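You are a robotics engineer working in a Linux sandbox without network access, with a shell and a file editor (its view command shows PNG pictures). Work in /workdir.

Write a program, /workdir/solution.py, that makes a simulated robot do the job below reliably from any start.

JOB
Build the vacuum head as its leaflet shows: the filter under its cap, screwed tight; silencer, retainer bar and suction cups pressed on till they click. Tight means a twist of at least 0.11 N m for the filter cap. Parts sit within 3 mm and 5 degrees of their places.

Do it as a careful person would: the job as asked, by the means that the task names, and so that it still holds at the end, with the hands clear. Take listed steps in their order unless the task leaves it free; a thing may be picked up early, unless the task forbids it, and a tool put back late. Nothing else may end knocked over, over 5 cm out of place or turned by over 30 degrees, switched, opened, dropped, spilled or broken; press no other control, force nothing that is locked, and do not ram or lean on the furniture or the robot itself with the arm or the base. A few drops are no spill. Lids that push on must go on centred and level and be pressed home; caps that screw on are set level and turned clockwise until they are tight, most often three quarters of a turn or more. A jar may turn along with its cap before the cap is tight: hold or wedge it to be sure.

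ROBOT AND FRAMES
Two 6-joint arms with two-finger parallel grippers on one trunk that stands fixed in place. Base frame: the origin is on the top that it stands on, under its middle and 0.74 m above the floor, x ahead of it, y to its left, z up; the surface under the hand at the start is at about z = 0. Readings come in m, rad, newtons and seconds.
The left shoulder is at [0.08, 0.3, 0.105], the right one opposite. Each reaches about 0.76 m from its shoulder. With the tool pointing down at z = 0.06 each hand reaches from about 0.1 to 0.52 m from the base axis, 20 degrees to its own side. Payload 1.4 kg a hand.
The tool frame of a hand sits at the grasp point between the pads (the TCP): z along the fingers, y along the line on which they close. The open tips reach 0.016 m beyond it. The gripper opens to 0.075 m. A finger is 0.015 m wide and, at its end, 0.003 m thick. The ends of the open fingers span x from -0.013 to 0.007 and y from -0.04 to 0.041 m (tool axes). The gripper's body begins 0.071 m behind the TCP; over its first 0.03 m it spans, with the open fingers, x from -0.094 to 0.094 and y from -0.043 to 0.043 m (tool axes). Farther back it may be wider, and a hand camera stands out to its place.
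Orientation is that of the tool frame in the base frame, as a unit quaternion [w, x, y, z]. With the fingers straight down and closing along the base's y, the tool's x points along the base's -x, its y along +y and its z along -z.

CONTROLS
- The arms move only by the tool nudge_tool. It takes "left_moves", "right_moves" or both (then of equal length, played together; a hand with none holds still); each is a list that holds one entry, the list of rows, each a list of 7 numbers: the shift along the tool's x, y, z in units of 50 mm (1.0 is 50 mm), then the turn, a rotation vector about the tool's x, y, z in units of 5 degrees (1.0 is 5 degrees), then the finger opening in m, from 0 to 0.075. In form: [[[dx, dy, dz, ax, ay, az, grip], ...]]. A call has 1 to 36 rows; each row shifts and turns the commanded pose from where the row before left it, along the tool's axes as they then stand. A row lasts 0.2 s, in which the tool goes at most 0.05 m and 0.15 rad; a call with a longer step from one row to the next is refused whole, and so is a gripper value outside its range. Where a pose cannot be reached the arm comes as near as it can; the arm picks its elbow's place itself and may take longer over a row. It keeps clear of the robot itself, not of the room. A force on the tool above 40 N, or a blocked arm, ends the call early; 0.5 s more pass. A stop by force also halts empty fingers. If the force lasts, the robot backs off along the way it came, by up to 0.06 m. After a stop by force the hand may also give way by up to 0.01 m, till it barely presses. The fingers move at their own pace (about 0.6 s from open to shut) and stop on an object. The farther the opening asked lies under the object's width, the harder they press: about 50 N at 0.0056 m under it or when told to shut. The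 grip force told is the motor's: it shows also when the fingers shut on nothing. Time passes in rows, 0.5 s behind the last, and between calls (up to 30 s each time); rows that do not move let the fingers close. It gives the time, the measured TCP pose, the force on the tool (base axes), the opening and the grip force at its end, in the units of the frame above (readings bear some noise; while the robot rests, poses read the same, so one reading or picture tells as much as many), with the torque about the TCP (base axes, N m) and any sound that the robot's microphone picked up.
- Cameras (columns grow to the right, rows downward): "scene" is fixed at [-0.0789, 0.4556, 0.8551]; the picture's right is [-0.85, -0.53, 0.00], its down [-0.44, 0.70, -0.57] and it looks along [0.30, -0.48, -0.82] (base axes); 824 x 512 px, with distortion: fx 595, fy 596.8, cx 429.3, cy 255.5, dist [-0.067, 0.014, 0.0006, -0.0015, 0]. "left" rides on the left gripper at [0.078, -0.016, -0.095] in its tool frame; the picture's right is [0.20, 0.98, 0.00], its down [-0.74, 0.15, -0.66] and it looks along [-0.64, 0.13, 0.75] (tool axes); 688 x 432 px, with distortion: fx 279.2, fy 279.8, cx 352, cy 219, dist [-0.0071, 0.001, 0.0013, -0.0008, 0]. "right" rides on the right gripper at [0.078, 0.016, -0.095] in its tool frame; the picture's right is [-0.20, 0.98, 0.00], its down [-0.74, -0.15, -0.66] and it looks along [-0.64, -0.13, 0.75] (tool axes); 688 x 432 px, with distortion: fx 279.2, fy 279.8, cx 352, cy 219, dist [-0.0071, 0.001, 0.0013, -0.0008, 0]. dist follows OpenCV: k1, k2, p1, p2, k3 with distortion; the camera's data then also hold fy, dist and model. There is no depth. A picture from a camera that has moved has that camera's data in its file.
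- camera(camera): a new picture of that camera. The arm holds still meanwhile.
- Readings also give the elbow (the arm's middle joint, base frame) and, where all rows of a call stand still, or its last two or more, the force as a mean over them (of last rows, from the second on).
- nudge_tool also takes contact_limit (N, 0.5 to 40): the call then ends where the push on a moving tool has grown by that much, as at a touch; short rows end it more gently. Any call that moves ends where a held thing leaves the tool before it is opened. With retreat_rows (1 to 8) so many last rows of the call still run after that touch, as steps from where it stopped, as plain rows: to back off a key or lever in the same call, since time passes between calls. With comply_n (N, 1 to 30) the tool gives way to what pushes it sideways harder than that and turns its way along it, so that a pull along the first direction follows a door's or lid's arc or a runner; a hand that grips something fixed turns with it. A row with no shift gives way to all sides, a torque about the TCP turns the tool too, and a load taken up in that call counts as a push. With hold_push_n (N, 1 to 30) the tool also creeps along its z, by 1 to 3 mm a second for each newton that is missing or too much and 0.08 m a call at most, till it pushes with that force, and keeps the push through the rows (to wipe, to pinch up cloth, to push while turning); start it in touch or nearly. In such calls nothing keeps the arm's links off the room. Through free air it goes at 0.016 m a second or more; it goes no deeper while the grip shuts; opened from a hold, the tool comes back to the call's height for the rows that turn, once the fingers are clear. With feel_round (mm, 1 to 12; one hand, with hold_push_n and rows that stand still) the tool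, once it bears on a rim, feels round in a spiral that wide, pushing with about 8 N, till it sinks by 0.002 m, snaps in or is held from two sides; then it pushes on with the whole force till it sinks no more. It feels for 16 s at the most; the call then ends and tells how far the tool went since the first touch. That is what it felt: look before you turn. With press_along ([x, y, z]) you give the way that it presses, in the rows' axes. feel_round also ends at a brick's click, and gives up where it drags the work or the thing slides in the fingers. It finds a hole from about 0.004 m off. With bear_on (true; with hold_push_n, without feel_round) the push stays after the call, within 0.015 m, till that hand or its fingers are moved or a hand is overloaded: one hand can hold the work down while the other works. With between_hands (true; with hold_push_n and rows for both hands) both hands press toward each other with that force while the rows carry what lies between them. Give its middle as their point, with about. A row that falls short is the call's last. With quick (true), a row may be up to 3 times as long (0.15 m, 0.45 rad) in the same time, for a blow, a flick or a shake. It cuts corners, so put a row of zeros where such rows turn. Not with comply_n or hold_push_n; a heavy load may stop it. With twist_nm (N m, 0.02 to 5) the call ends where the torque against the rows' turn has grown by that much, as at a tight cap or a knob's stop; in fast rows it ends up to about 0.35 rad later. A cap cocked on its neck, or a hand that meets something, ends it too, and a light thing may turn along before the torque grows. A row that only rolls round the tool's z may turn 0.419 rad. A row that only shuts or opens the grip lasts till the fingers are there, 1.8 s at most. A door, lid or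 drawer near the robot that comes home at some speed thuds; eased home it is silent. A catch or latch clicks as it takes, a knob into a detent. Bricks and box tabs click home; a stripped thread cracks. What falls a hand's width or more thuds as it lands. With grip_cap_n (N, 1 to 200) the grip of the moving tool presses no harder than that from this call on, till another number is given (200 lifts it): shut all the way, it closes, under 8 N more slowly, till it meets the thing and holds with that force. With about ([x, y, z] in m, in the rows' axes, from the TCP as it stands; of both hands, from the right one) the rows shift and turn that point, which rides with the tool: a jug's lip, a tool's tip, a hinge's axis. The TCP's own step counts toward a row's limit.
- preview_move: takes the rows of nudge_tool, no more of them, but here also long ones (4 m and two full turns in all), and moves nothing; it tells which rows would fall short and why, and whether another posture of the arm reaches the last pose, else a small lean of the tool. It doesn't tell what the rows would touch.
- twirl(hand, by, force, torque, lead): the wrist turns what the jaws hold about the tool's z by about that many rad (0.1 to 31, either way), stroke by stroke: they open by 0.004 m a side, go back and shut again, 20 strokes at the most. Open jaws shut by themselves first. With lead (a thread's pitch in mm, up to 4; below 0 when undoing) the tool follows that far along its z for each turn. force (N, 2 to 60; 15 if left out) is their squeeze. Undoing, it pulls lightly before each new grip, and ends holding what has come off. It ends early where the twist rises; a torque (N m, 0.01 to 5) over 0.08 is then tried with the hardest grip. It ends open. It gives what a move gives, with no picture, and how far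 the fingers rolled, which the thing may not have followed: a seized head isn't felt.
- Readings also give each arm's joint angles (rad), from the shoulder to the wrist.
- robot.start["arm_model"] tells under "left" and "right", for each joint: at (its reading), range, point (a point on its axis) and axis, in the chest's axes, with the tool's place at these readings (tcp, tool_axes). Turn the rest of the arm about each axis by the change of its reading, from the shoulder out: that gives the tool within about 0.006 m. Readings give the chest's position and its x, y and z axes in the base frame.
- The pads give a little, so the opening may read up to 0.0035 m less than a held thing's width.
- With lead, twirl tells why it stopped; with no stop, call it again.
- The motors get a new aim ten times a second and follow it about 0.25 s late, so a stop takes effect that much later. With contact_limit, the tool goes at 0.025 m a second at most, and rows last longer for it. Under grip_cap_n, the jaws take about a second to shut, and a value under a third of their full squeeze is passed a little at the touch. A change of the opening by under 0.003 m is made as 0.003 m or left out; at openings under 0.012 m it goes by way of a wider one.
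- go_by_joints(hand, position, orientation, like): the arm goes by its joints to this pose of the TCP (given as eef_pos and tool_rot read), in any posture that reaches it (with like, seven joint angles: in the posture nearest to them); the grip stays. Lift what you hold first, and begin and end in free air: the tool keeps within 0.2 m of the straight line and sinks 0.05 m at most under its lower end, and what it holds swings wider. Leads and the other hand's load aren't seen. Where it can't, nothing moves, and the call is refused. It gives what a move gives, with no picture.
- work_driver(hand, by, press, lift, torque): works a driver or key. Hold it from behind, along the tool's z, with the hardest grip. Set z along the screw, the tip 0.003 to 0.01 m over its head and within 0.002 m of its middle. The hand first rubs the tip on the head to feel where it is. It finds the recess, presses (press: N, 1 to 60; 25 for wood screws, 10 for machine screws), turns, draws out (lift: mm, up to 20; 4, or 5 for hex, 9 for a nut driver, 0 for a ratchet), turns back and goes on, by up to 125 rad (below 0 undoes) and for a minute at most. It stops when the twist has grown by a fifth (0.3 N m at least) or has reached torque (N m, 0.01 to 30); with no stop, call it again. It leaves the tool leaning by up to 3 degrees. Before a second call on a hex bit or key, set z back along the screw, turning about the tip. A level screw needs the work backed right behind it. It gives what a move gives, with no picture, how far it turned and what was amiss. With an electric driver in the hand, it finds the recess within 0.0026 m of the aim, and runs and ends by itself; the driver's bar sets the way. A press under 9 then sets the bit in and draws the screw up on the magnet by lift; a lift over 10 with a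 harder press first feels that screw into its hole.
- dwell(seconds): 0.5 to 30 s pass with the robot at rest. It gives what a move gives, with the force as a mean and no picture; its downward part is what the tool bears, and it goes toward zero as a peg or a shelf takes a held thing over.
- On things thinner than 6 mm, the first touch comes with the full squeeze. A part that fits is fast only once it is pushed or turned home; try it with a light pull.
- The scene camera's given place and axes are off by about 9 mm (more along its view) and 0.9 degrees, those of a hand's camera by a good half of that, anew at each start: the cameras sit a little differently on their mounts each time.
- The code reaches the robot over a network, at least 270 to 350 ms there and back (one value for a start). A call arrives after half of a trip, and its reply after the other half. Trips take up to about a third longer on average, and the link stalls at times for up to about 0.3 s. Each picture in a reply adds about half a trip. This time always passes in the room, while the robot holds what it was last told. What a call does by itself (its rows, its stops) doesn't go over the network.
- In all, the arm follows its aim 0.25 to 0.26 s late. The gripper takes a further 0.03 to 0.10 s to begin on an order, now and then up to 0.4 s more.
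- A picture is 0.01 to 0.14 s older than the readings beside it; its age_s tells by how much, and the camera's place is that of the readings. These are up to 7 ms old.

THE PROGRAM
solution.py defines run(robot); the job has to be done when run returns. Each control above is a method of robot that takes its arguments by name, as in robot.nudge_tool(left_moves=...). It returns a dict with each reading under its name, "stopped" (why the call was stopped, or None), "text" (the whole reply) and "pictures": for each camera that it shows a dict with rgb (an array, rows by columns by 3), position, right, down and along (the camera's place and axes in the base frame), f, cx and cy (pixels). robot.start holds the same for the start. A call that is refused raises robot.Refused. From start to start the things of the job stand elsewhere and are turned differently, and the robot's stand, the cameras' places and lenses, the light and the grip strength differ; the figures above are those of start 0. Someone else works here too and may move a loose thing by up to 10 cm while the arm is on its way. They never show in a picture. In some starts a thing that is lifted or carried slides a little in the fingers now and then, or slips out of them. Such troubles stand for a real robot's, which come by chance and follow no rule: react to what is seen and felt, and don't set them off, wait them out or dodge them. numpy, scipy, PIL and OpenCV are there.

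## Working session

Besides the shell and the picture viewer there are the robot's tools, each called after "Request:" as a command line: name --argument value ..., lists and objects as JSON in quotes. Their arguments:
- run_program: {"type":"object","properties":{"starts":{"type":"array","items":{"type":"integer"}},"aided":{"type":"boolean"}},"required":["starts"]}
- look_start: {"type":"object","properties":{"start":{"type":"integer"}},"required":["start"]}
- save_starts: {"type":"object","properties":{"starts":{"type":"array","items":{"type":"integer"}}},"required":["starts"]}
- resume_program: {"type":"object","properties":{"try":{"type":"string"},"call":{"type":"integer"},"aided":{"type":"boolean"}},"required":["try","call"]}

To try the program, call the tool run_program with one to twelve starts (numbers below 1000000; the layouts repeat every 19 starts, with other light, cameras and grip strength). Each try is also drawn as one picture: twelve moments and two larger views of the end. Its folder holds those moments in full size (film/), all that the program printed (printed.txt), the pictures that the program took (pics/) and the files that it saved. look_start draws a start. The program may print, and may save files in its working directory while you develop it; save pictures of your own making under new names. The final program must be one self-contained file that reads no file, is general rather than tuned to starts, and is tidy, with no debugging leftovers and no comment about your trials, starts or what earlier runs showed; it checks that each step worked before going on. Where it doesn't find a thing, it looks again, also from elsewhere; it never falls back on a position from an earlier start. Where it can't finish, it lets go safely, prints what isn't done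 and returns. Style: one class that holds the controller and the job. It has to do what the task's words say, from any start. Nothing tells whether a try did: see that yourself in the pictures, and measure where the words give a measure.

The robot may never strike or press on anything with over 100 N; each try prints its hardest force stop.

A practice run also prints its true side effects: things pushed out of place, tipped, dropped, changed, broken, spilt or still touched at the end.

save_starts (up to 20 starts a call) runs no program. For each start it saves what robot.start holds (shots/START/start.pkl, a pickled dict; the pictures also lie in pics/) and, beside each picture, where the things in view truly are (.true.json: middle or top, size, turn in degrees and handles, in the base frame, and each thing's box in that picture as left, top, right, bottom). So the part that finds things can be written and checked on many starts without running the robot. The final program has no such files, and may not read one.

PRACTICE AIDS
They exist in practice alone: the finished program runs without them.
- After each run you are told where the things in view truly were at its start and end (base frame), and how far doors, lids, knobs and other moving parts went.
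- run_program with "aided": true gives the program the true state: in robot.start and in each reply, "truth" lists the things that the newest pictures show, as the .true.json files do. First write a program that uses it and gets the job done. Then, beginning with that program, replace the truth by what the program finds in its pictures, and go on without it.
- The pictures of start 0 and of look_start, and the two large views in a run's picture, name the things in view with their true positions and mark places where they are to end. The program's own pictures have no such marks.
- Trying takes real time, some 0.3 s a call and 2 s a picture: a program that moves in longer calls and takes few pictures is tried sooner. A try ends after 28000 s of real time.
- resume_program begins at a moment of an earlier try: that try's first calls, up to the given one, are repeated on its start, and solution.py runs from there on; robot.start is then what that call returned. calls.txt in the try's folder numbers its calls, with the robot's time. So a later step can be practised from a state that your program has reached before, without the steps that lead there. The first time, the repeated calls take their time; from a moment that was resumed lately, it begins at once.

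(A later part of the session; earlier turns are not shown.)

Request:
run_program --starts '[285,286,287,288,289,290,291,292,293,294]' --aided false

```text
start 285: the program ran to its end; ended at 1308 s after 671 calls; force stops 0; side effects: none; picture: runs/045_start285/film.png
truly, at the start (base frame, m): vacuum head body middle [0.314, 0.008, 0.039], turned -6.0 degrees; cup stem middle [0.156, 0.168, 0.027], turned -162.0 degrees; cup stem middle [0.264, 0.373, 0.027], turned -146.0 degrees; cup stem middle [0.209, 0.141, 0.027], turned 53.0 degrees; air filter middle [0.166, -0.107, 0.017], turned 59.0 degrees; retainer bar middle [0.275, 0.26, 0.02], turned -90.0 degrees; suction cup middle [0.246, -0.334, 0.012], turned 97.0 degrees; suction cup middle [0.293, -0.102, 0.012], turned -73.0 degrees; suction cup middle [0.221, -0.22, 0.02], turned -141.0 degrees; suction cup middle [0.274, -0.203, 0.02], turned 91.0 degrees; filter cap middle [0.321, -0.252, 0.022], turned -3.0 degrees; silencer middle [0.354, -0.19, 0.01], turned -161.0 degrees; stem board middle [0.24, 0.26, 0.013], turned -90.0 degrees; box leaflet middle [0.571, -0.412, 0.133], turned -90.0 degrees; cup board middle [0.24, -0.22, 0.01], turned -90.0 degrees; backup pack leaflet middle [0.571, 0.452, 0.133], turned -90.0 degrees
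truly, at the end (base frame, m): vacuum head body middle [0.314, 0.008, 0.039], turned -6.0 degrees; cup stem middle [0.353, -0.027, 0.076], turned -61.0 degrees; cup stem middle [0.325, -0.024, 0.076], turned -105.0 degrees; cup stem middle [0.27, -0.019, 0.076], turned -29.0 degrees; cup stem middle [0.297, -0.021, 0.076], turned 92.0 degrees; retainer bar middle [0.311, -0.023, 0.075], turned -6.0 degrees; suction cup middle [0.27, -0.019, 0.107], turned 98.0 degrees; suction cup middle [0.353, -0.027, 0.107], turned -34.0 degrees; suction cup middle [0.325, -0.024, 0.107], turned 110.0 degrees; suction cup middle [0.297, -0.021, 0.107], turned 84.0 degrees; filter cap middle [0.282, 0.042, 0.086], turned -174.0 degrees; silencer middle [0.357, 0.034, 0.077], turned 38.0 degrees; yellow t-shirt middle [0.265, 0.519, 0.011], its own corners (two of the hem, then the upper outer ends) [[0.385, 0.543, 0.013], [0.383, 0.478, 0.009], [0.297, 0.449, 0.009], [0.298, 0.592, 0.011]], the middle of its top edge [0.39, 0.522, 0.008], 27% lying open; teal t-shirt middle [0.315, -0.481, 0.011], its own corners (two of the hem, then the upper outer ends) [[0.435, -0.457, 0.013], [0.433, -0.522, 0.009], [0.347, -0.551, 0.009], [0.348, -0.408, 0.011]], the middle of its top edge [0.44, -0.478, 0.008], 28% lying open; stem board middle [0.24, 0.26, 0.013], turned -90.0 degrees; cup board middle [0.24, -0.22, 0.01], turned -90.0 degrees
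The vacuum head is built.

start 286: the program ran to its end; ended at 1457 s after 719 calls; force stops 0; side effects: none; picture: runs/045_start286/film.png
truly, at the start (base frame, m): vacuum head body middle [0.33, 0.077, 0.039], turned 88.0 degrees; cup stem middle [0.291, 0.451, 0.008], turned -12.0 degrees; cup stem middle [0.411, 0.381, 0.008], turned 68.0 degrees; cup stem middle [0.376, 0.229, 0.027], turned -148.0 degrees; cup stem middle [0.284, 0.26, 0.035], turned -145.0 degrees; air filter middle [0.336, -0.07, 0.025], turned 27.0 degrees; retainer bar middle [0.325, 0.31, 0.02], turned -90.0 degrees; suction cup middle [0.306, -0.129, 0.02], turned -74.0 degrees; suction cup middle [0.298, -0.187, 0.02], turned -32.0 degrees; suction cup middle [0.382, -0.26, 0.012], turned -137.0 degrees; suction cup middle [0.276, -0.287, 0.012], turned -37.0 degrees; filter cap middle [0.351, -0.124, 0.025], turned -163.0 degrees; silencer middle [0.304, -0.028, 0.01], turned 45.0 degrees; stem board middle [0.29, 0.31, 0.013], turned -90.0 degrees; teal t-shirt middle [0.365, -0.431, 0.011], its own corners (two of the hem, then the upper outer ends) [[0.485, -0.407, 0.013], [0.483, -0.472, 0.009], [0.397, -0.501, 0.009], [0.398, -0.358, 0.011]], the middle of its top edge [0.49, -0.428, 0.008], 28% lying open; cup board middle [0.287, -0.169, 0.01], turned -90.0 degrees
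truly, at the end (base frame, m): vacuum head body middle [0.33, 0.077, 0.039], turned 88.0 degrees; cup stem middle [0.363, 0.118, 0.076], turned 101.0 degrees; retainer bar middle [0.361, 0.076, 0.075], turned -92.0 degrees; suction cup middle [0.36, 0.034, 0.107], turned 15.0 degrees; suction cup middle [0.363, 0.118, 0.107], turned -33.0 degrees; suction cup middle [0.362, 0.09, 0.107], turned -108.0 degrees; suction cup middle [0.361, 0.062, 0.107], turned -57.0 degrees; filter cap middle [0.298, 0.042, 0.086], turned 164.0 degrees; silencer middle [0.301, 0.118, 0.077], turned -32.0 degrees; stem board middle [0.29, 0.31, 0.013], turned -90.0 degrees; teal t-shirt middle [0.365, -0.431, 0.011], its own corners (two of the hem, then the upper outer ends) [[0.485, -0.407, 0.013], [0.483, -0.472, 0.009], [0.397, -0.501, 0.009], [0.398, -0.358, 0.011]], the middle of its top edge [0.49, -0.428, 0.008], 28% lying open; yellow t-shirt middle [0.315, 0.569, 0.011], its own corners (two of the hem, then the upper outer ends) [[0.435, 0.593, 0.013], [0.433, 0.528, 0.009], [0.347, 0.499, 0.009], [0.348, 0.642, 0.011]], the middle of its top edge [0.44, 0.572, 0.008], 28% lying open; cup board middle [0.287, -0.169, 0.01], turned -90.0 degrees; backup pack leaflet middle [0.621, 0.502, 0.133], turned -90.0 degrees; box leaflet middle [0.621, -0.362, 0.133], turned -90.0 degrees
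The vacuum head is built.

start 287: the program ran to its end; ended at 1402 s after 727 calls; force stops 0; side effects: none; picture: runs/045_start287/film.png
truly, at the start (base frame, m): vacuum head body middle [0.344, 0.024, 0.039], turned 167.0 degrees; cup stem middle [0.26, 0.119, 0.008], turned -3.0 degrees; cup stem middle [0.2, 0.156, 0.027], turned 12.0 degrees; cup stem middle [0.307, 0.162, 0.035], turned 63.0 degrees; cup stem middle [0.344, 0.363, 0.027], turned 179.0 degrees; air filter middle [0.288, -0.142, 0.025], turned 60.0 degrees; retainer bar middle [0.335, 0.254, 0.02], turned -90.0 degrees; suction cup middle [0.372, -0.209, 0.012], turned -24.0 degrees; suction cup middle [0.226, -0.1, 0.012], turned -180.0 degrees; suction cup middle [0.386, -0.163, 0.012], turned -78.0 degrees; suction cup middle [0.267, -0.272, 0.02], turned 161.0 degrees; filter cap middle [0.27, -0.219, 0.025], turned -151.0 degrees; silencer middle [0.348, -0.269, 0.018], turned -143.0 degrees; stem board middle [0.3, 0.254, 0.013], turned -90.0 degrees; cup board middle [0.282, -0.225, 0.01], turned -85.0 degrees; teal t-shirt middle [0.365, -0.481, 0.011], its own corners (two of the hem, then the upper outer ends) [[0.485, -0.457, 0.013], [0.483, -0.522, 0.009], [0.397, -0.551, 0.009], [0.398, -0.408, 0.011]], the middle of its top edge [0.49, -0.478, 0.008], 28% lying open
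truly, at the end (base frame, m): vacuum head body middle [0.344, 0.024, 0.039], turned 167.0 degrees; cup stem middle [0.392, 0.045, 0.076], turned 1.0 degrees; cup stem middle [0.365, 0.051, 0.076], turned -129.0 degrees; retainer bar middle [0.351, 0.054, 0.075], turned -13.0 degrees; suction cup middle [0.365, 0.051, 0.107], turned -9.0 degrees; suction cup middle [0.392, 0.045, 0.107], turned 93.0 degrees; suction cup middle [0.311, 0.064, 0.107], turned 50.0 degrees; suction cup middle [0.338, 0.057, 0.107], turned -107.0 degrees; filter cap middle [0.372, -0.014, 0.086], turned -113.0 degrees; silencer middle [0.298, 0.003, 0.077], turned 179.0 degrees; yellow t-shirt middle [0.315, 0.519, 0.011], its own corners (two of the hem, then the upper outer ends) [[0.435, 0.543, 0.013], [0.433, 0.478, 0.009], [0.347, 0.449, 0.009], [0.348, 0.592, 0.011]], the middle of its top edge [0.44, 0.522, 0.008], 27% lying open; teal t-shirt middle [0.365, -0.481, 0.011], its own corners (two of the hem, then the upper outer ends) [[0.485, -0.457, 0.013], [0.483, -0.522, 0.009], [0.397, -0.551, 0.009], [0.398, -0.408, 0.011]], the middle of its top edge [0.49, -0.478, 0.008], 28% lying open; stem board middle [0.3, 0.254, 0.013], turned -90.0 degrees; cup board middle [0.282, -0.225, 0.01], turned -85.0 degrees; backup pack leaflet middle [0.621, 0.452, 0.133], turned -90.0 degrees; box leaflet middle [0.621, -0.412, 0.133], turned -90.0 degrees
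The vacuum head is built.

start 288: the program ran to its end; ended at 1364 s after 718 calls; force stops 0; side effects: none; picture: runs/045_start288/film.png
truly, at the start (base frame, m): vacuum head body middle [0.263, 0.135, 0.039], turned 173.0 degrees; cup stem middle [0.328, 0.248, 0.027], turned 167.0 degrees; cup stem middle [0.309, 0.476, 0.027], turned 147.0 degrees; cup stem middle [0.337, 0.327, 0.008], turned 115.0 degrees; cup stem middle [0.242, 0.264, 0.035], turned -29.0 degrees; air filter middle [0.209, -0.156, 0.025], turned -80.0 degrees; retainer bar middle [0.25, 0.355, 0.02], turned -89.0 degrees; suction cup middle [0.271, -0.032, 0.02], turned 28.0 degrees; suction cup middle [0.271, -0.098, 0.02], turned -3.0 degrees; suction cup middle [0.301, -0.142, 0.02], turned 125.0 degrees; suction cup middle [0.149, -0.027, 0.012], turned -75.0 degrees; filter cap middle [0.354, -0.198, 0.017], turned 26.0 degrees; silencer middle [0.346, -0.086, 0.01], turned 20.0 degrees; teal t-shirt middle [0.315, -0.381, 0.011], its own corners (two of the hem, then the upper outer ends) [[0.435, -0.357, 0.013], [0.433, -0.422, 0.009], [0.347, -0.451, 0.009], [0.348, -0.308, 0.011]], the middle of its top edge [0.44, -0.378, 0.008], 28% lying open; box leaflet middle [0.571, -0.312, 0.133], turned -90.0 degrees; stem board middle [0.215, 0.355, 0.013], turned -89.0 degrees
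truly, at the end (base frame, m): vacuum head body middle [0.263, 0.135, 0.039], turned 173.0 degrees; cup stem middle [0.309, 0.161, 0.076], turned 159.0 degrees; cup stem middle [0.253, 0.168, 0.076], turned -39.0 degrees; cup stem middle [0.225, 0.171, 0.076], turned 157.0 degrees; cup stem middle [0.281, 0.164, 0.076], turned 144.0 degrees; retainer bar middle [0.267, 0.166, 0.075], turned 173.0 degrees; suction cup middle [0.281, 0.164, 0.107], turned 97.0 degrees; suction cup middle [0.309, 0.161, 0.107], turned 20.0 degrees; suction cup middle [0.225, 0.171, 0.107], turned 119.0 degrees; suction cup middle [0.253, 0.168, 0.107], turned 143.0 degrees; filter cap middle [0.295, 0.1, 0.086], turned 50.0 degrees; silencer middle [0.22, 0.109, 0.077], turned -52.0 degrees; stem board middle [0.215, 0.355, 0.013], turned -89.0 degrees; teal t-shirt middle [0.315, -0.381, 0.011], its own corners (two of the hem, then the upper outer ends) [[0.435, -0.357, 0.013], [0.433, -0.422, 0.009], [0.347, -0.451, 0.009], [0.348, -0.308, 0.011]], the middle of its top edge [0.44, -0.378, 0.008], 28% lying open; yellow t-shirt middle [0.265, 0.619, 0.011], its own corners (two of the hem, then the upper outer ends) [[0.385, 0.643, 0.013], [0.383, 0.578, 0.009], [0.297, 0.549, 0.009], [0.298, 0.692, 0.011]], the middle of its top edge [0.39, 0.622, 0.008], 27% lying open; cup board middle [0.24, -0.12, 0.01], turned -90.0 degrees
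The vacuum head is built.

start 289: the program ran to its end; ended at 1571 s after 791 calls; force stops 0; side effects: none; picture: runs/045_start289/film.png
truly, at the start (base frame, m): vacuum head body middle [0.305, 0.037, 0.039], turned 135.0 degrees; cup stem middle [0.366, 0.278, 0.027], turned -96.0 degrees; cup stem middle [0.257, 0.298, 0.037], turned 90.0 degrees; cup stem middle [0.257, 0.25, 0.037], turned 90.0 degrees; cup stem middle [0.257, 0.202, 0.037], turned 90.0 degrees; air filter middle [0.356, -0.335, 0.017], turned -51.0 degrees; retainer bar middle [0.32, 0.274, 0.02], turned -90.0 degrees; suction cup middle [0.225, -0.102, 0.012], turned 32.0 degrees; suction cup middle [0.306, -0.334, 0.012], turned -98.0 degrees; suction cup middle [0.264, -0.309, 0.02], turned -92.0 degrees; filter cap middle [0.341, -0.197, 0.025], turned 160.0 degrees; silencer middle [0.305, -0.085, 0.01], turned -86.0 degrees; stem board middle [0.285, 0.274, 0.013], turned -90.0 degrees; cup board middle [0.29, -0.22, 0.01], turned -90.0 degrees; teal t-shirt middle [0.365, -0.481, 0.011], its own corners (two of the hem, then the upper outer ends) [[0.485, -0.457, 0.013], [0.483, -0.522, 0.009], [0.397, -0.551, 0.009], [0.398, -0.408, 0.011]], the middle of its top edge [0.49, -0.478, 0.008], 28% lying open; box leaflet middle [0.621, -0.412, 0.133], turned -90.0 degrees
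truly, at the end (base frame, m): vacuum head body middle [0.305, 0.037, 0.039], turned 135.0 degrees; cup stem middle [0.297, 0.088, 0.076], turned -156.0 degrees; cup stem middle [0.317, 0.069, 0.076], turned 13.0 degrees; cup stem middle [0.356, 0.029, 0.076], turned 72.0 degrees; cup stem middle [0.337, 0.049, 0.076], turned 30.0 degrees; retainer bar middle [0.327, 0.059, 0.075], turned -45.0 degrees; suction cup middle [0.356, 0.029, 0.107], turned 139.0 degrees; suction cup middle [0.337, 0.049, 0.107], turned 90.0 degrees; suction cup middle [0.297, 0.088, 0.107], turned 107.0 degrees; suction cup middle [0.317, 0.069, 0.107], turned 8.0 degrees; filter cap middle [0.308, -0.01, 0.086], turned 102.0 degrees; silencer middle [0.255, 0.043, 0.077], turned 120.0 degrees; yellow t-shirt middle [0.315, 0.519, 0.011], its own corners (two of the hem, then the upper outer ends) [[0.435, 0.543, 0.013], [0.433, 0.478, 0.009], [0.347, 0.449, 0.009], [0.348, 0.592, 0.011]], the middle of its top edge [0.44, 0.522, 0.008], 27% lying open; teal t-shirt middle [0.365, -0.481, 0.011], its own corners (two of the hem, then the upper outer ends) [[0.485, -0.457, 0.013], [0.483, -0.522, 0.009], [0.397, -0.551, 0.009], [0.398, -0.408, 0.011]], the middle of its top edge [0.49, -0.478, 0.008], 28% lying open; stem board middle [0.285, 0.274, 0.013], turned -90.0 degrees; cup board middle [0.29, -0.22, 0.01], turned -90.0 degrees
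suction cup: it is no longer there
The vacuum head is built.

start 290: the program ran to its end; ended at 1432 s after 719 calls; force stops 0; side effects: none; picture: runs/045_start290/film.png
truly, at the start (base frame, m): vacuum head body middle [0.314, 0.12, 0.039], turned -84.0 degrees; cup stem middle [0.329, 0.478, 0.027], turned 21.0 degrees; cup stem middle [0.216, 0.241, 0.027], turned 99.0 degrees; cup stem middle [0.326, 0.24, 0.027], turned 88.0 degrees; cup stem middle [0.323, 0.389, 0.025], turned 91.0 degrees; air filter middle [0.28, -0.031, 0.025], turned -116.0 degrees; retainer bar middle [0.345, 0.364, 0.02], turned -99.0 degrees; suction cup middle [0.337, -0.002, 0.012], turned -58.0 degrees; suction cup middle [0.207, -0.006, 0.012], turned 44.0 degrees; suction cup middle [0.38, -0.049, 0.012], turned 168.0 degrees; suction cup middle [0.279, -0.147, 0.02], turned 1.0 degrees; filter cap middle [0.353, -0.253, 0.016], turned -66.0 degrees; teal t-shirt middle [0.365, -0.381, 0.011], its own corners (two of the hem, then the upper outer ends) [[0.485, -0.357, 0.013], [0.483, -0.422, 0.009], [0.397, -0.451, 0.009], [0.398, -0.308, 0.011]], the middle of its top edge [0.49, -0.378, 0.008], 28% lying open; stem board middle [0.309, 0.368, 0.013], turned -97.0 degrees; box leaflet middle [0.621, -0.312, 0.133], turned -90.0 degrees; cup board middle [0.29, -0.12, 0.01], turned -90.0 degrees
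truly, at the end (base frame, m): vacuum head body middle [0.314, 0.12, 0.039], turned -84.0 degrees; cup stem middle [0.285, 0.103, 0.076], turned -34.0 degrees; cup stem middle [0.282, 0.131, 0.076], turned 17.0 degrees; cup stem middle [0.279, 0.158, 0.076], turned 5.0 degrees; cup stem middle [0.288, 0.075, 0.076], turned 21.0 degrees; retainer bar middle [0.283, 0.116, 0.075], turned 97.0 degrees; suction cup middle [0.288, 0.075, 0.107], turned -65.0 degrees; suction cup middle [0.282, 0.131, 0.107], turned -39.0 degrees; suction cup middle [0.279, 0.158, 0.107], turned 82.0 degrees; suction cup middle [0.285, 0.103, 0.107], turned -82.0 degrees; filter cap middle [0.341, 0.159, 0.086], turned -39.0 degrees; silencer middle [0.349, 0.083, 0.077], turned 33.0 degrees; stem board middle [0.309, 0.368, 0.013], turned -97.0 degrees; teal t-shirt middle [0.366, -0.38, 0.011], its own corners (two of the hem, then the upper outer ends) [[0.485, -0.357, 0.013], [0.483, -0.422, 0.009], [0.397, -0.451, 0.009], [0.399, -0.308, 0.011]], the middle of its top edge [0.491, -0.378, 0.008], 28% lying open; yellow t-shirt middle [0.315, 0.619, 0.011], its own corners (two of the hem, then the upper outer ends) [[0.435, 0.643, 0.013], [0.433, 0.578, 0.009], [0.347, 0.549, 0.009], [0.348, 0.692, 0.011]], the middle of its top edge [0.44, 0.622, 0.008], 27% lying open; cup board middle [0.29, -0.12, 0.01], turned -90.0 degrees
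The vacuum head is built.

start 291: the program ran to its end; ended at 1268 s after 687 calls; force stops 0; side effects: none; picture: runs/045_start291/film.png
truly, at the start (base frame, m): vacuum head body middle [0.266, 0.051, 0.039], turned -16.0 degrees; cup stem middle [0.284, 0.183, 0.035], turned 7.0 degrees; cup stem middle [0.326, 0.379, 0.027], turned 101.0 degrees; cup stem middle [0.283, 0.297, 0.035], turned 16.0 degrees; cup stem middle [0.371, 0.257, 0.027], turned 165.0 degrees; retainer bar middle [0.325, 0.26, 0.02], turned -90.0 degrees; suction cup middle [0.231, -0.127, 0.02], turned -105.0 degrees; suction cup middle [0.359, -0.329, 0.012], turned -4.0 degrees; suction cup middle [0.38, -0.205, 0.012], turned 59.0 degrees; filter cap middle [0.26, -0.259, 0.024], turned 90.0 degrees; silencer middle [0.322, -0.081, 0.01], turned -38.0 degrees; stem board middle [0.29, 0.26, 0.013], turned -90.0 degrees; cup board middle [0.29, -0.22, 0.01], turned -90.0 degrees; teal t-shirt middle [0.365, -0.481, 0.011], its own corners (two of the hem, then the upper outer ends) [[0.485, -0.457, 0.013], [0.483, -0.522, 0.009], [0.397, -0.551, 0.009], [0.398, -0.408, 0.011]], the middle of its top edge [0.49, -0.478, 0.008], 28% lying open; box leaflet middle [0.621, -0.412, 0.133], turned -90.0 degrees; yellow t-shirt middle [0.315, 0.519, 0.011], its own corners (two of the hem, then the upper outer ends) [[0.435, 0.543, 0.013], [0.433, 0.478, 0.009], [0.347, 0.449, 0.009], [0.348, 0.592, 0.011]], the middle of its top edge [0.44, 0.522, 0.008], 27% lying open
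truly, at the end (base frame, m): vacuum head body middle [0.266, 0.051, 0.039], turned -16.0 degrees; cup stem middle [0.271, 0.018, 0.076], turned -10.0 degrees; cup stem middle [0.243, 0.025, 0.076], turned 85.0 degrees; cup stem middle [0.297, 0.01, 0.076], turned 0.0 degrees; cup stem middle [0.217, 0.033, 0.076], turned 148.0 degrees; retainer bar middle [0.257, 0.021, 0.075], turned -16.0 degrees; suction cup middle [0.271, 0.018, 0.107], turned 176.0 degrees; suction cup middle [0.217, 0.033, 0.107], turned -122.0 degrees; suction cup middle [0.297, 0.01, 0.107], turned 72.0 degrees; suction cup middle [0.243, 0.025, 0.107], turned 59.0 degrees; filter cap middle [0.239, 0.091, 0.086], turned -106.0 degrees; silencer middle [0.313, 0.07, 0.077], turned -134.0 degrees; yellow t-shirt middle [0.315, 0.519, 0.011], its own corners (two of the hem, then the upper outer ends) [[0.435, 0.543, 0.013], [0.433, 0.478, 0.009], [0.347, 0.449, 0.009], [0.348, 0.592, 0.011]], the middle of its top edge [0.44, 0.522, 0.008], 27% lying open; teal t-shirt middle [0.365, -0.481, 0.011], its own corners (two of the hem, then the upper outer ends) [[0.485, -0.457, 0.013], [0.483, -0.522, 0.009], [0.397, -0.551, 0.009], [0.398, -0.408, 0.011]], the middle of its top edge [0.49, -0.478, 0.008], 28% lying open; stem board middle [0.29, 0.26, 0.013], turned -90.0 degrees; cup board middle [0.29, -0.22, 0.01], turned -90.0 degrees
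The vacuum head is built.

start 292: the program ran to its end; ended at 1549 s after 764 calls; force stops 0; side effects: none; picture: runs/045_start292/film.png
truly, at the start (base frame, m): vacuum head body middle [0.266, -0.074, 0.039], turned -96.0 degrees; cup stem middle [0.365, 0.104, 0.027], turned 26.0 degrees; cup stem middle [0.21, 0.056, 0.027], turned -76.0 degrees; cup stem middle [0.28, 0.173, 0.035], turned -50.0 degrees; air filter middle [0.256, -0.201, 0.017], turned 20.0 degrees; retainer bar middle [0.314, 0.167, 0.02], turned -86.0 degrees; suction cup middle [0.302, -0.199, 0.012], turned -56.0 degrees; suction cup middle [0.372, -0.41, 0.012], turned -94.0 degrees; suction cup middle [0.314, -0.328, 0.02], turned 8.0 degrees; suction cup middle [0.257, -0.28, 0.02], turned -39.0 degrees; filter cap middle [0.395, -0.331, 0.021], turned 10.0 degrees; silencer middle [0.347, -0.262, 0.018], turned -176.0 degrees; cup board middle [0.29, -0.32, 0.01], turned -90.0 degrees; yellow t-shirt middle [0.315, 0.419, 0.011], its own corners (two of the hem, then the upper outer ends) [[0.435, 0.443, 0.013], [0.433, 0.378, 0.009], [0.347, 0.349, 0.009], [0.348, 0.492, 0.011]], the middle of its top edge [0.44, 0.422, 0.008], 27% lying open; stem board middle [0.279, 0.165, 0.013], turned -86.0 degrees; backup pack leaflet middle [0.621, 0.352, 0.133], turned -90.0 degrees
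truly, at the end (base frame, m): vacuum head body middle [0.266, -0.074, 0.039], turned -96.0 degrees; cup stem middle [0.231, -0.112, 0.076], turned -53.0 degrees; cup stem middle [0.237, -0.057, 0.076], turned -142.0 degrees; cup stem middle [0.24, -0.029, 0.076], turned -84.0 degrees; cup stem middle [0.234, -0.085, 0.076], turned -146.0 degrees; retainer bar middle [0.235, -0.071, 0.075], turned -96.0 degrees; suction cup middle [0.231, -0.112, 0.107], turned 90.0 degrees; suction cup middle [0.234, -0.085, 0.107], turned -11.0 degrees; suction cup middle [0.24, -0.029, 0.107], turned 32.0 degrees; suction cup middle [0.237, -0.057, 0.107], turned 91.0 degrees; filter cap middle [0.301, -0.042, 0.086], turned -92.0 degrees; silencer middle [0.293, -0.117, 0.077], turned 6.0 degrees; yellow t-shirt middle [0.315, 0.419, 0.011], its own corners (two of the hem, then the upper outer ends) [[0.435, 0.443, 0.013], [0.433, 0.378, 0.009], [0.347, 0.349, 0.009], [0.348, 0.492, 0.011]], the middle of its top edge [0.44, 0.422, 0.008], 27% lying open; cup board middle [0.29, -0.32, 0.01], turned -90.0 degrees; teal t-shirt middle [0.365, -0.581, 0.011], its own corners (two of the hem, then the upper outer ends) [[0.485, -0.557, 0.013], [0.483, -0.622, 0.009], [0.397, -0.651, 0.009], [0.398, -0.508, 0.011]], the middle of its top edge [0.49, -0.578, 0.008], 28% lying open; stem board middle [0.279, 0.165, 0.013], turned -86.0 degrees
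The vacuum head is built.

start 293: the program ran to its end; ended at 1555 s after 767 calls; force stops 0; side effects: none; picture: runs/045_start293/film.png
truly, at the start (base frame, m): vacuum head body middle [0.373, 0.018, 0.039], turned -71.0 degrees; cup stem middle [0.382, 0.366, 0.027], turned 13.0 degrees; cup stem middle [0.347, 0.169, 0.027], turned 148.0 degrees; cup stem middle [0.368, 0.214, 0.027], turned -77.0 degrees; cup stem middle [0.283, 0.183, 0.035], turned -12.0 degrees; air filter middle [0.283, -0.087, 0.009], turned 180.0 degrees; retainer bar middle [0.336, 0.264, 0.02], turned -110.0 degrees; suction cup middle [0.263, -0.28, 0.02], turned 17.0 degrees; suction cup middle [0.335, -0.337, 0.012], turned -3.0 degrees; suction cup middle [0.262, -0.244, 0.02], turned 90.0 degrees; suction cup middle [0.286, -0.337, 0.012], turned -179.0 degrees; filter cap middle [0.391, -0.232, 0.021], turned -14.0 degrees; silencer middle [0.386, -0.201, 0.01], turned 124.0 degrees; stem board middle [0.303, 0.276, 0.013], turned -110.0 degrees; cup board middle [0.29, -0.22, 0.01], turned -90.0 degrees; teal t-shirt middle [0.365, -0.481, 0.011], its own corners (two of the hem, then the upper outer ends) [[0.485, -0.457, 0.013], [0.483, -0.522, 0.009], [0.397, -0.551, 0.009], [0.398, -0.408, 0.011]], the middle of its top edge [0.49, -0.478, 0.008], 28% lying open
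truly, at the end (base frame, m): vacuum head body middle [0.373, 0.018, 0.039], turned -71.0 degrees; cup stem middle [0.357, -0.032, 0.076], turned -89.0 degrees; cup stem middle [0.348, -0.005, 0.076], turned 75.0 degrees; cup stem middle [0.339, 0.021, 0.076], turned -147.0 degrees; cup stem middle [0.33, 0.048, 0.076], turned -84.0 degrees; retainer bar middle [0.344, 0.008, 0.075], turned 109.0 degrees; suction cup middle [0.33, 0.048, 0.107], turned -40.0 degrees; suction cup middle [0.357, -0.032, 0.107], turned -150.0 degrees; suction cup middle [0.339, 0.021, 0.107], turned -27.0 degrees; suction cup middle [0.348, -0.005, 0.107], turned 34.0 degrees; filter cap middle [0.391, 0.062, 0.086], turned -101.0 degrees; silencer middle [0.415, -0.01, 0.077], turned 173.0 degrees; yellow t-shirt middle [0.315, 0.519, 0.011], its own corners (two of the hem, then the upper outer ends) [[0.435, 0.543, 0.013], [0.433, 0.478, 0.009], [0.347, 0.449, 0.009], [0.348, 0.592, 0.011]], the middle of its top edge [0.44, 0.522, 0.008], 27% lying open; teal t-shirt middle [0.365, -0.481, 0.011], its own corners (two of the hem, then the upper outer ends) [[0.485, -0.457, 0.013], [0.483, -0.522, 0.009], [0.397, -0.551, 0.009], [0.398, -0.408, 0.011]], the middle of its top edge [0.49, -0.478, 0.008], 28% lying open; stem board middle [0.303, 0.276, 0.013], turned -110.0 degrees; cup board middle [0.29, -0.22, 0.01], turned -90.0 degrees
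retainer bar: it slipped out of the fingers
The vacuum head is built.

start 294: the program ran to its end; ended at 1350 s after 715 calls; force stops 0; side effects: none; picture: runs/045_start294/film.png
truly, at the start (base frame, m): vacuum head body middle [0.353, 0.009, 0.039], turned 172.0 degrees; cup stem middle [0.354, 0.282, 0.027], turned -141.0 degrees; cup stem middle [0.357, 0.236, 0.027], turned -68.0 degrees; cup stem middle [0.335, 0.353, 0.035], turned 25.0 degrees; air filter middle [0.371, -0.107, 0.017], turned 161.0 degrees; retainer bar middle [0.314, 0.254, 0.02], turned -88.0 degrees; suction cup middle [0.293, -0.192, 0.02], turned 113.0 degrees; suction cup middle [0.31, -0.094, 0.01], turned -111.0 degrees; suction cup middle [0.259, -0.341, 0.012], turned 77.0 degrees; suction cup middle [0.403, -0.151, 0.012], turned 119.0 degrees; filter cap middle [0.387, -0.25, 0.016], turned -80.0 degrees; silencer middle [0.339, -0.336, 0.01], turned -95.0 degrees; stem board middle [0.279, 0.252, 0.013], turned -88.0 degrees; cup board middle [0.29, -0.22, 0.01], turned -90.0 degrees; teal t-shirt middle [0.365, -0.481, 0.011], its own corners (two of the hem, then the upper outer ends) [[0.485, -0.457, 0.013], [0.483, -0.522, 0.009], [0.397, -0.551, 0.009], [0.398, -0.408, 0.011]], the middle of its top edge [0.49, -0.478, 0.008], 28% lying open; box leaflet middle [0.621, -0.412, 0.133], turned -90.0 degrees
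truly, at the end (base frame, m): vacuum head body middle [0.353, 0.009, 0.039], turned 172.0 degrees; cup stem middle [0.317, 0.045, 0.076], turned -165.0 degrees; retainer bar middle [0.358, 0.04, 0.075], turned -8.0 degrees; suction cup middle [0.372, 0.038, 0.107], turned -176.0 degrees; suction cup middle [0.344, 0.042, 0.107], turned -27.0 degrees; suction cup middle [0.399, 0.034, 0.107], turned 11.0 degrees; suction cup middle [0.317, 0.045, 0.107], turned -20.0 degrees; filter cap middle [0.385, -0.027, 0.086], turned -97.0 degrees; silencer middle [0.309, -0.016, 0.077], turned 6.0 degrees; yellow t-shirt middle [0.315, 0.519, 0.011], its own corners (two of the hem, then the upper outer ends) [[0.435, 0.543, 0.013], [0.433, 0.478, 0.009], [0.347, 0.449, 0.009], [0.348, 0.592, 0.011]], the middle of its top edge [0.44, 0.522, 0.008], 27% lying open; teal t-shirt middle [0.365, -0.481, 0.011], its own corners (two of the hem, then the upper outer ends) [[0.485, -0.457, 0.013], [0.483, -0.522, 0.009], [0.397, -0.551, 0.009], [0.398, -0.408, 0.011]], the middle of its top edge [0.49, -0.478, 0.008], 28% lying open; stem board middle [0.279, 0.252, 0.013], turned -88.0 degrees; cup board middle [0.29, -0.22, 0.01], turned -90.0 degrees; box leaflet middle [0.621, -0.412, 0.133], turned -90.0 degrees; backup pack leaflet middle [0.621, 0.452, 0.133], turned -90.0 degrees
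The vacuum head is built.
```

View /workdir/runs/045_start293/film.png

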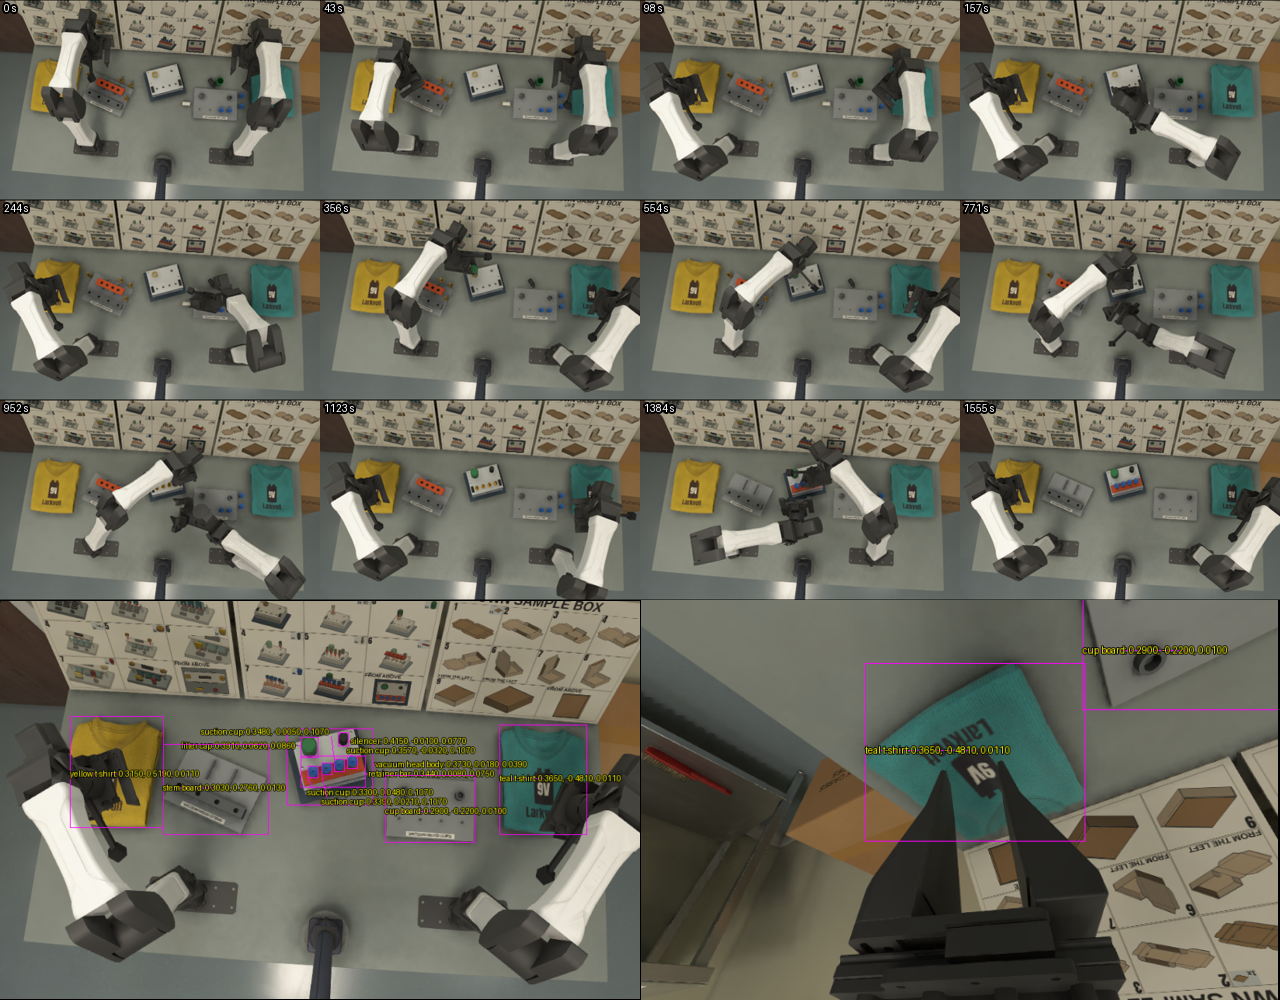

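```bash
cd /workdir; head -5 runs/045_start293/calls.txt | cut -c1-250; for r in runs/045_start*; do echo $r $(grep -c . $r/calls.txt) $(grep -o -i "snap\|pop\|thud\|crack\|click" $r/calls.txt | sort | uniq -c | tr '\n' ' '); done; grep -n -i "thud\|left the tool\|leaves\|stopped" runs/045_start293/calls.txt | cut -c1-250 | head
```

```text
1 1.5 s nudge_tool
2 3.2 s nudge_tool
3 4.5 s nudge_tool
4 4.9 s preview_move
5 7.0 s nudge_tool
runs/045_start285 671
runs/045_start286 719
runs/045_start287 727
runs/045_start288 718
runs/045_start289 791
runs/045_start290 719
runs/045_start291 687
runs/045_start292 764
runs/045_start293 767
runs/045_start294 715
```

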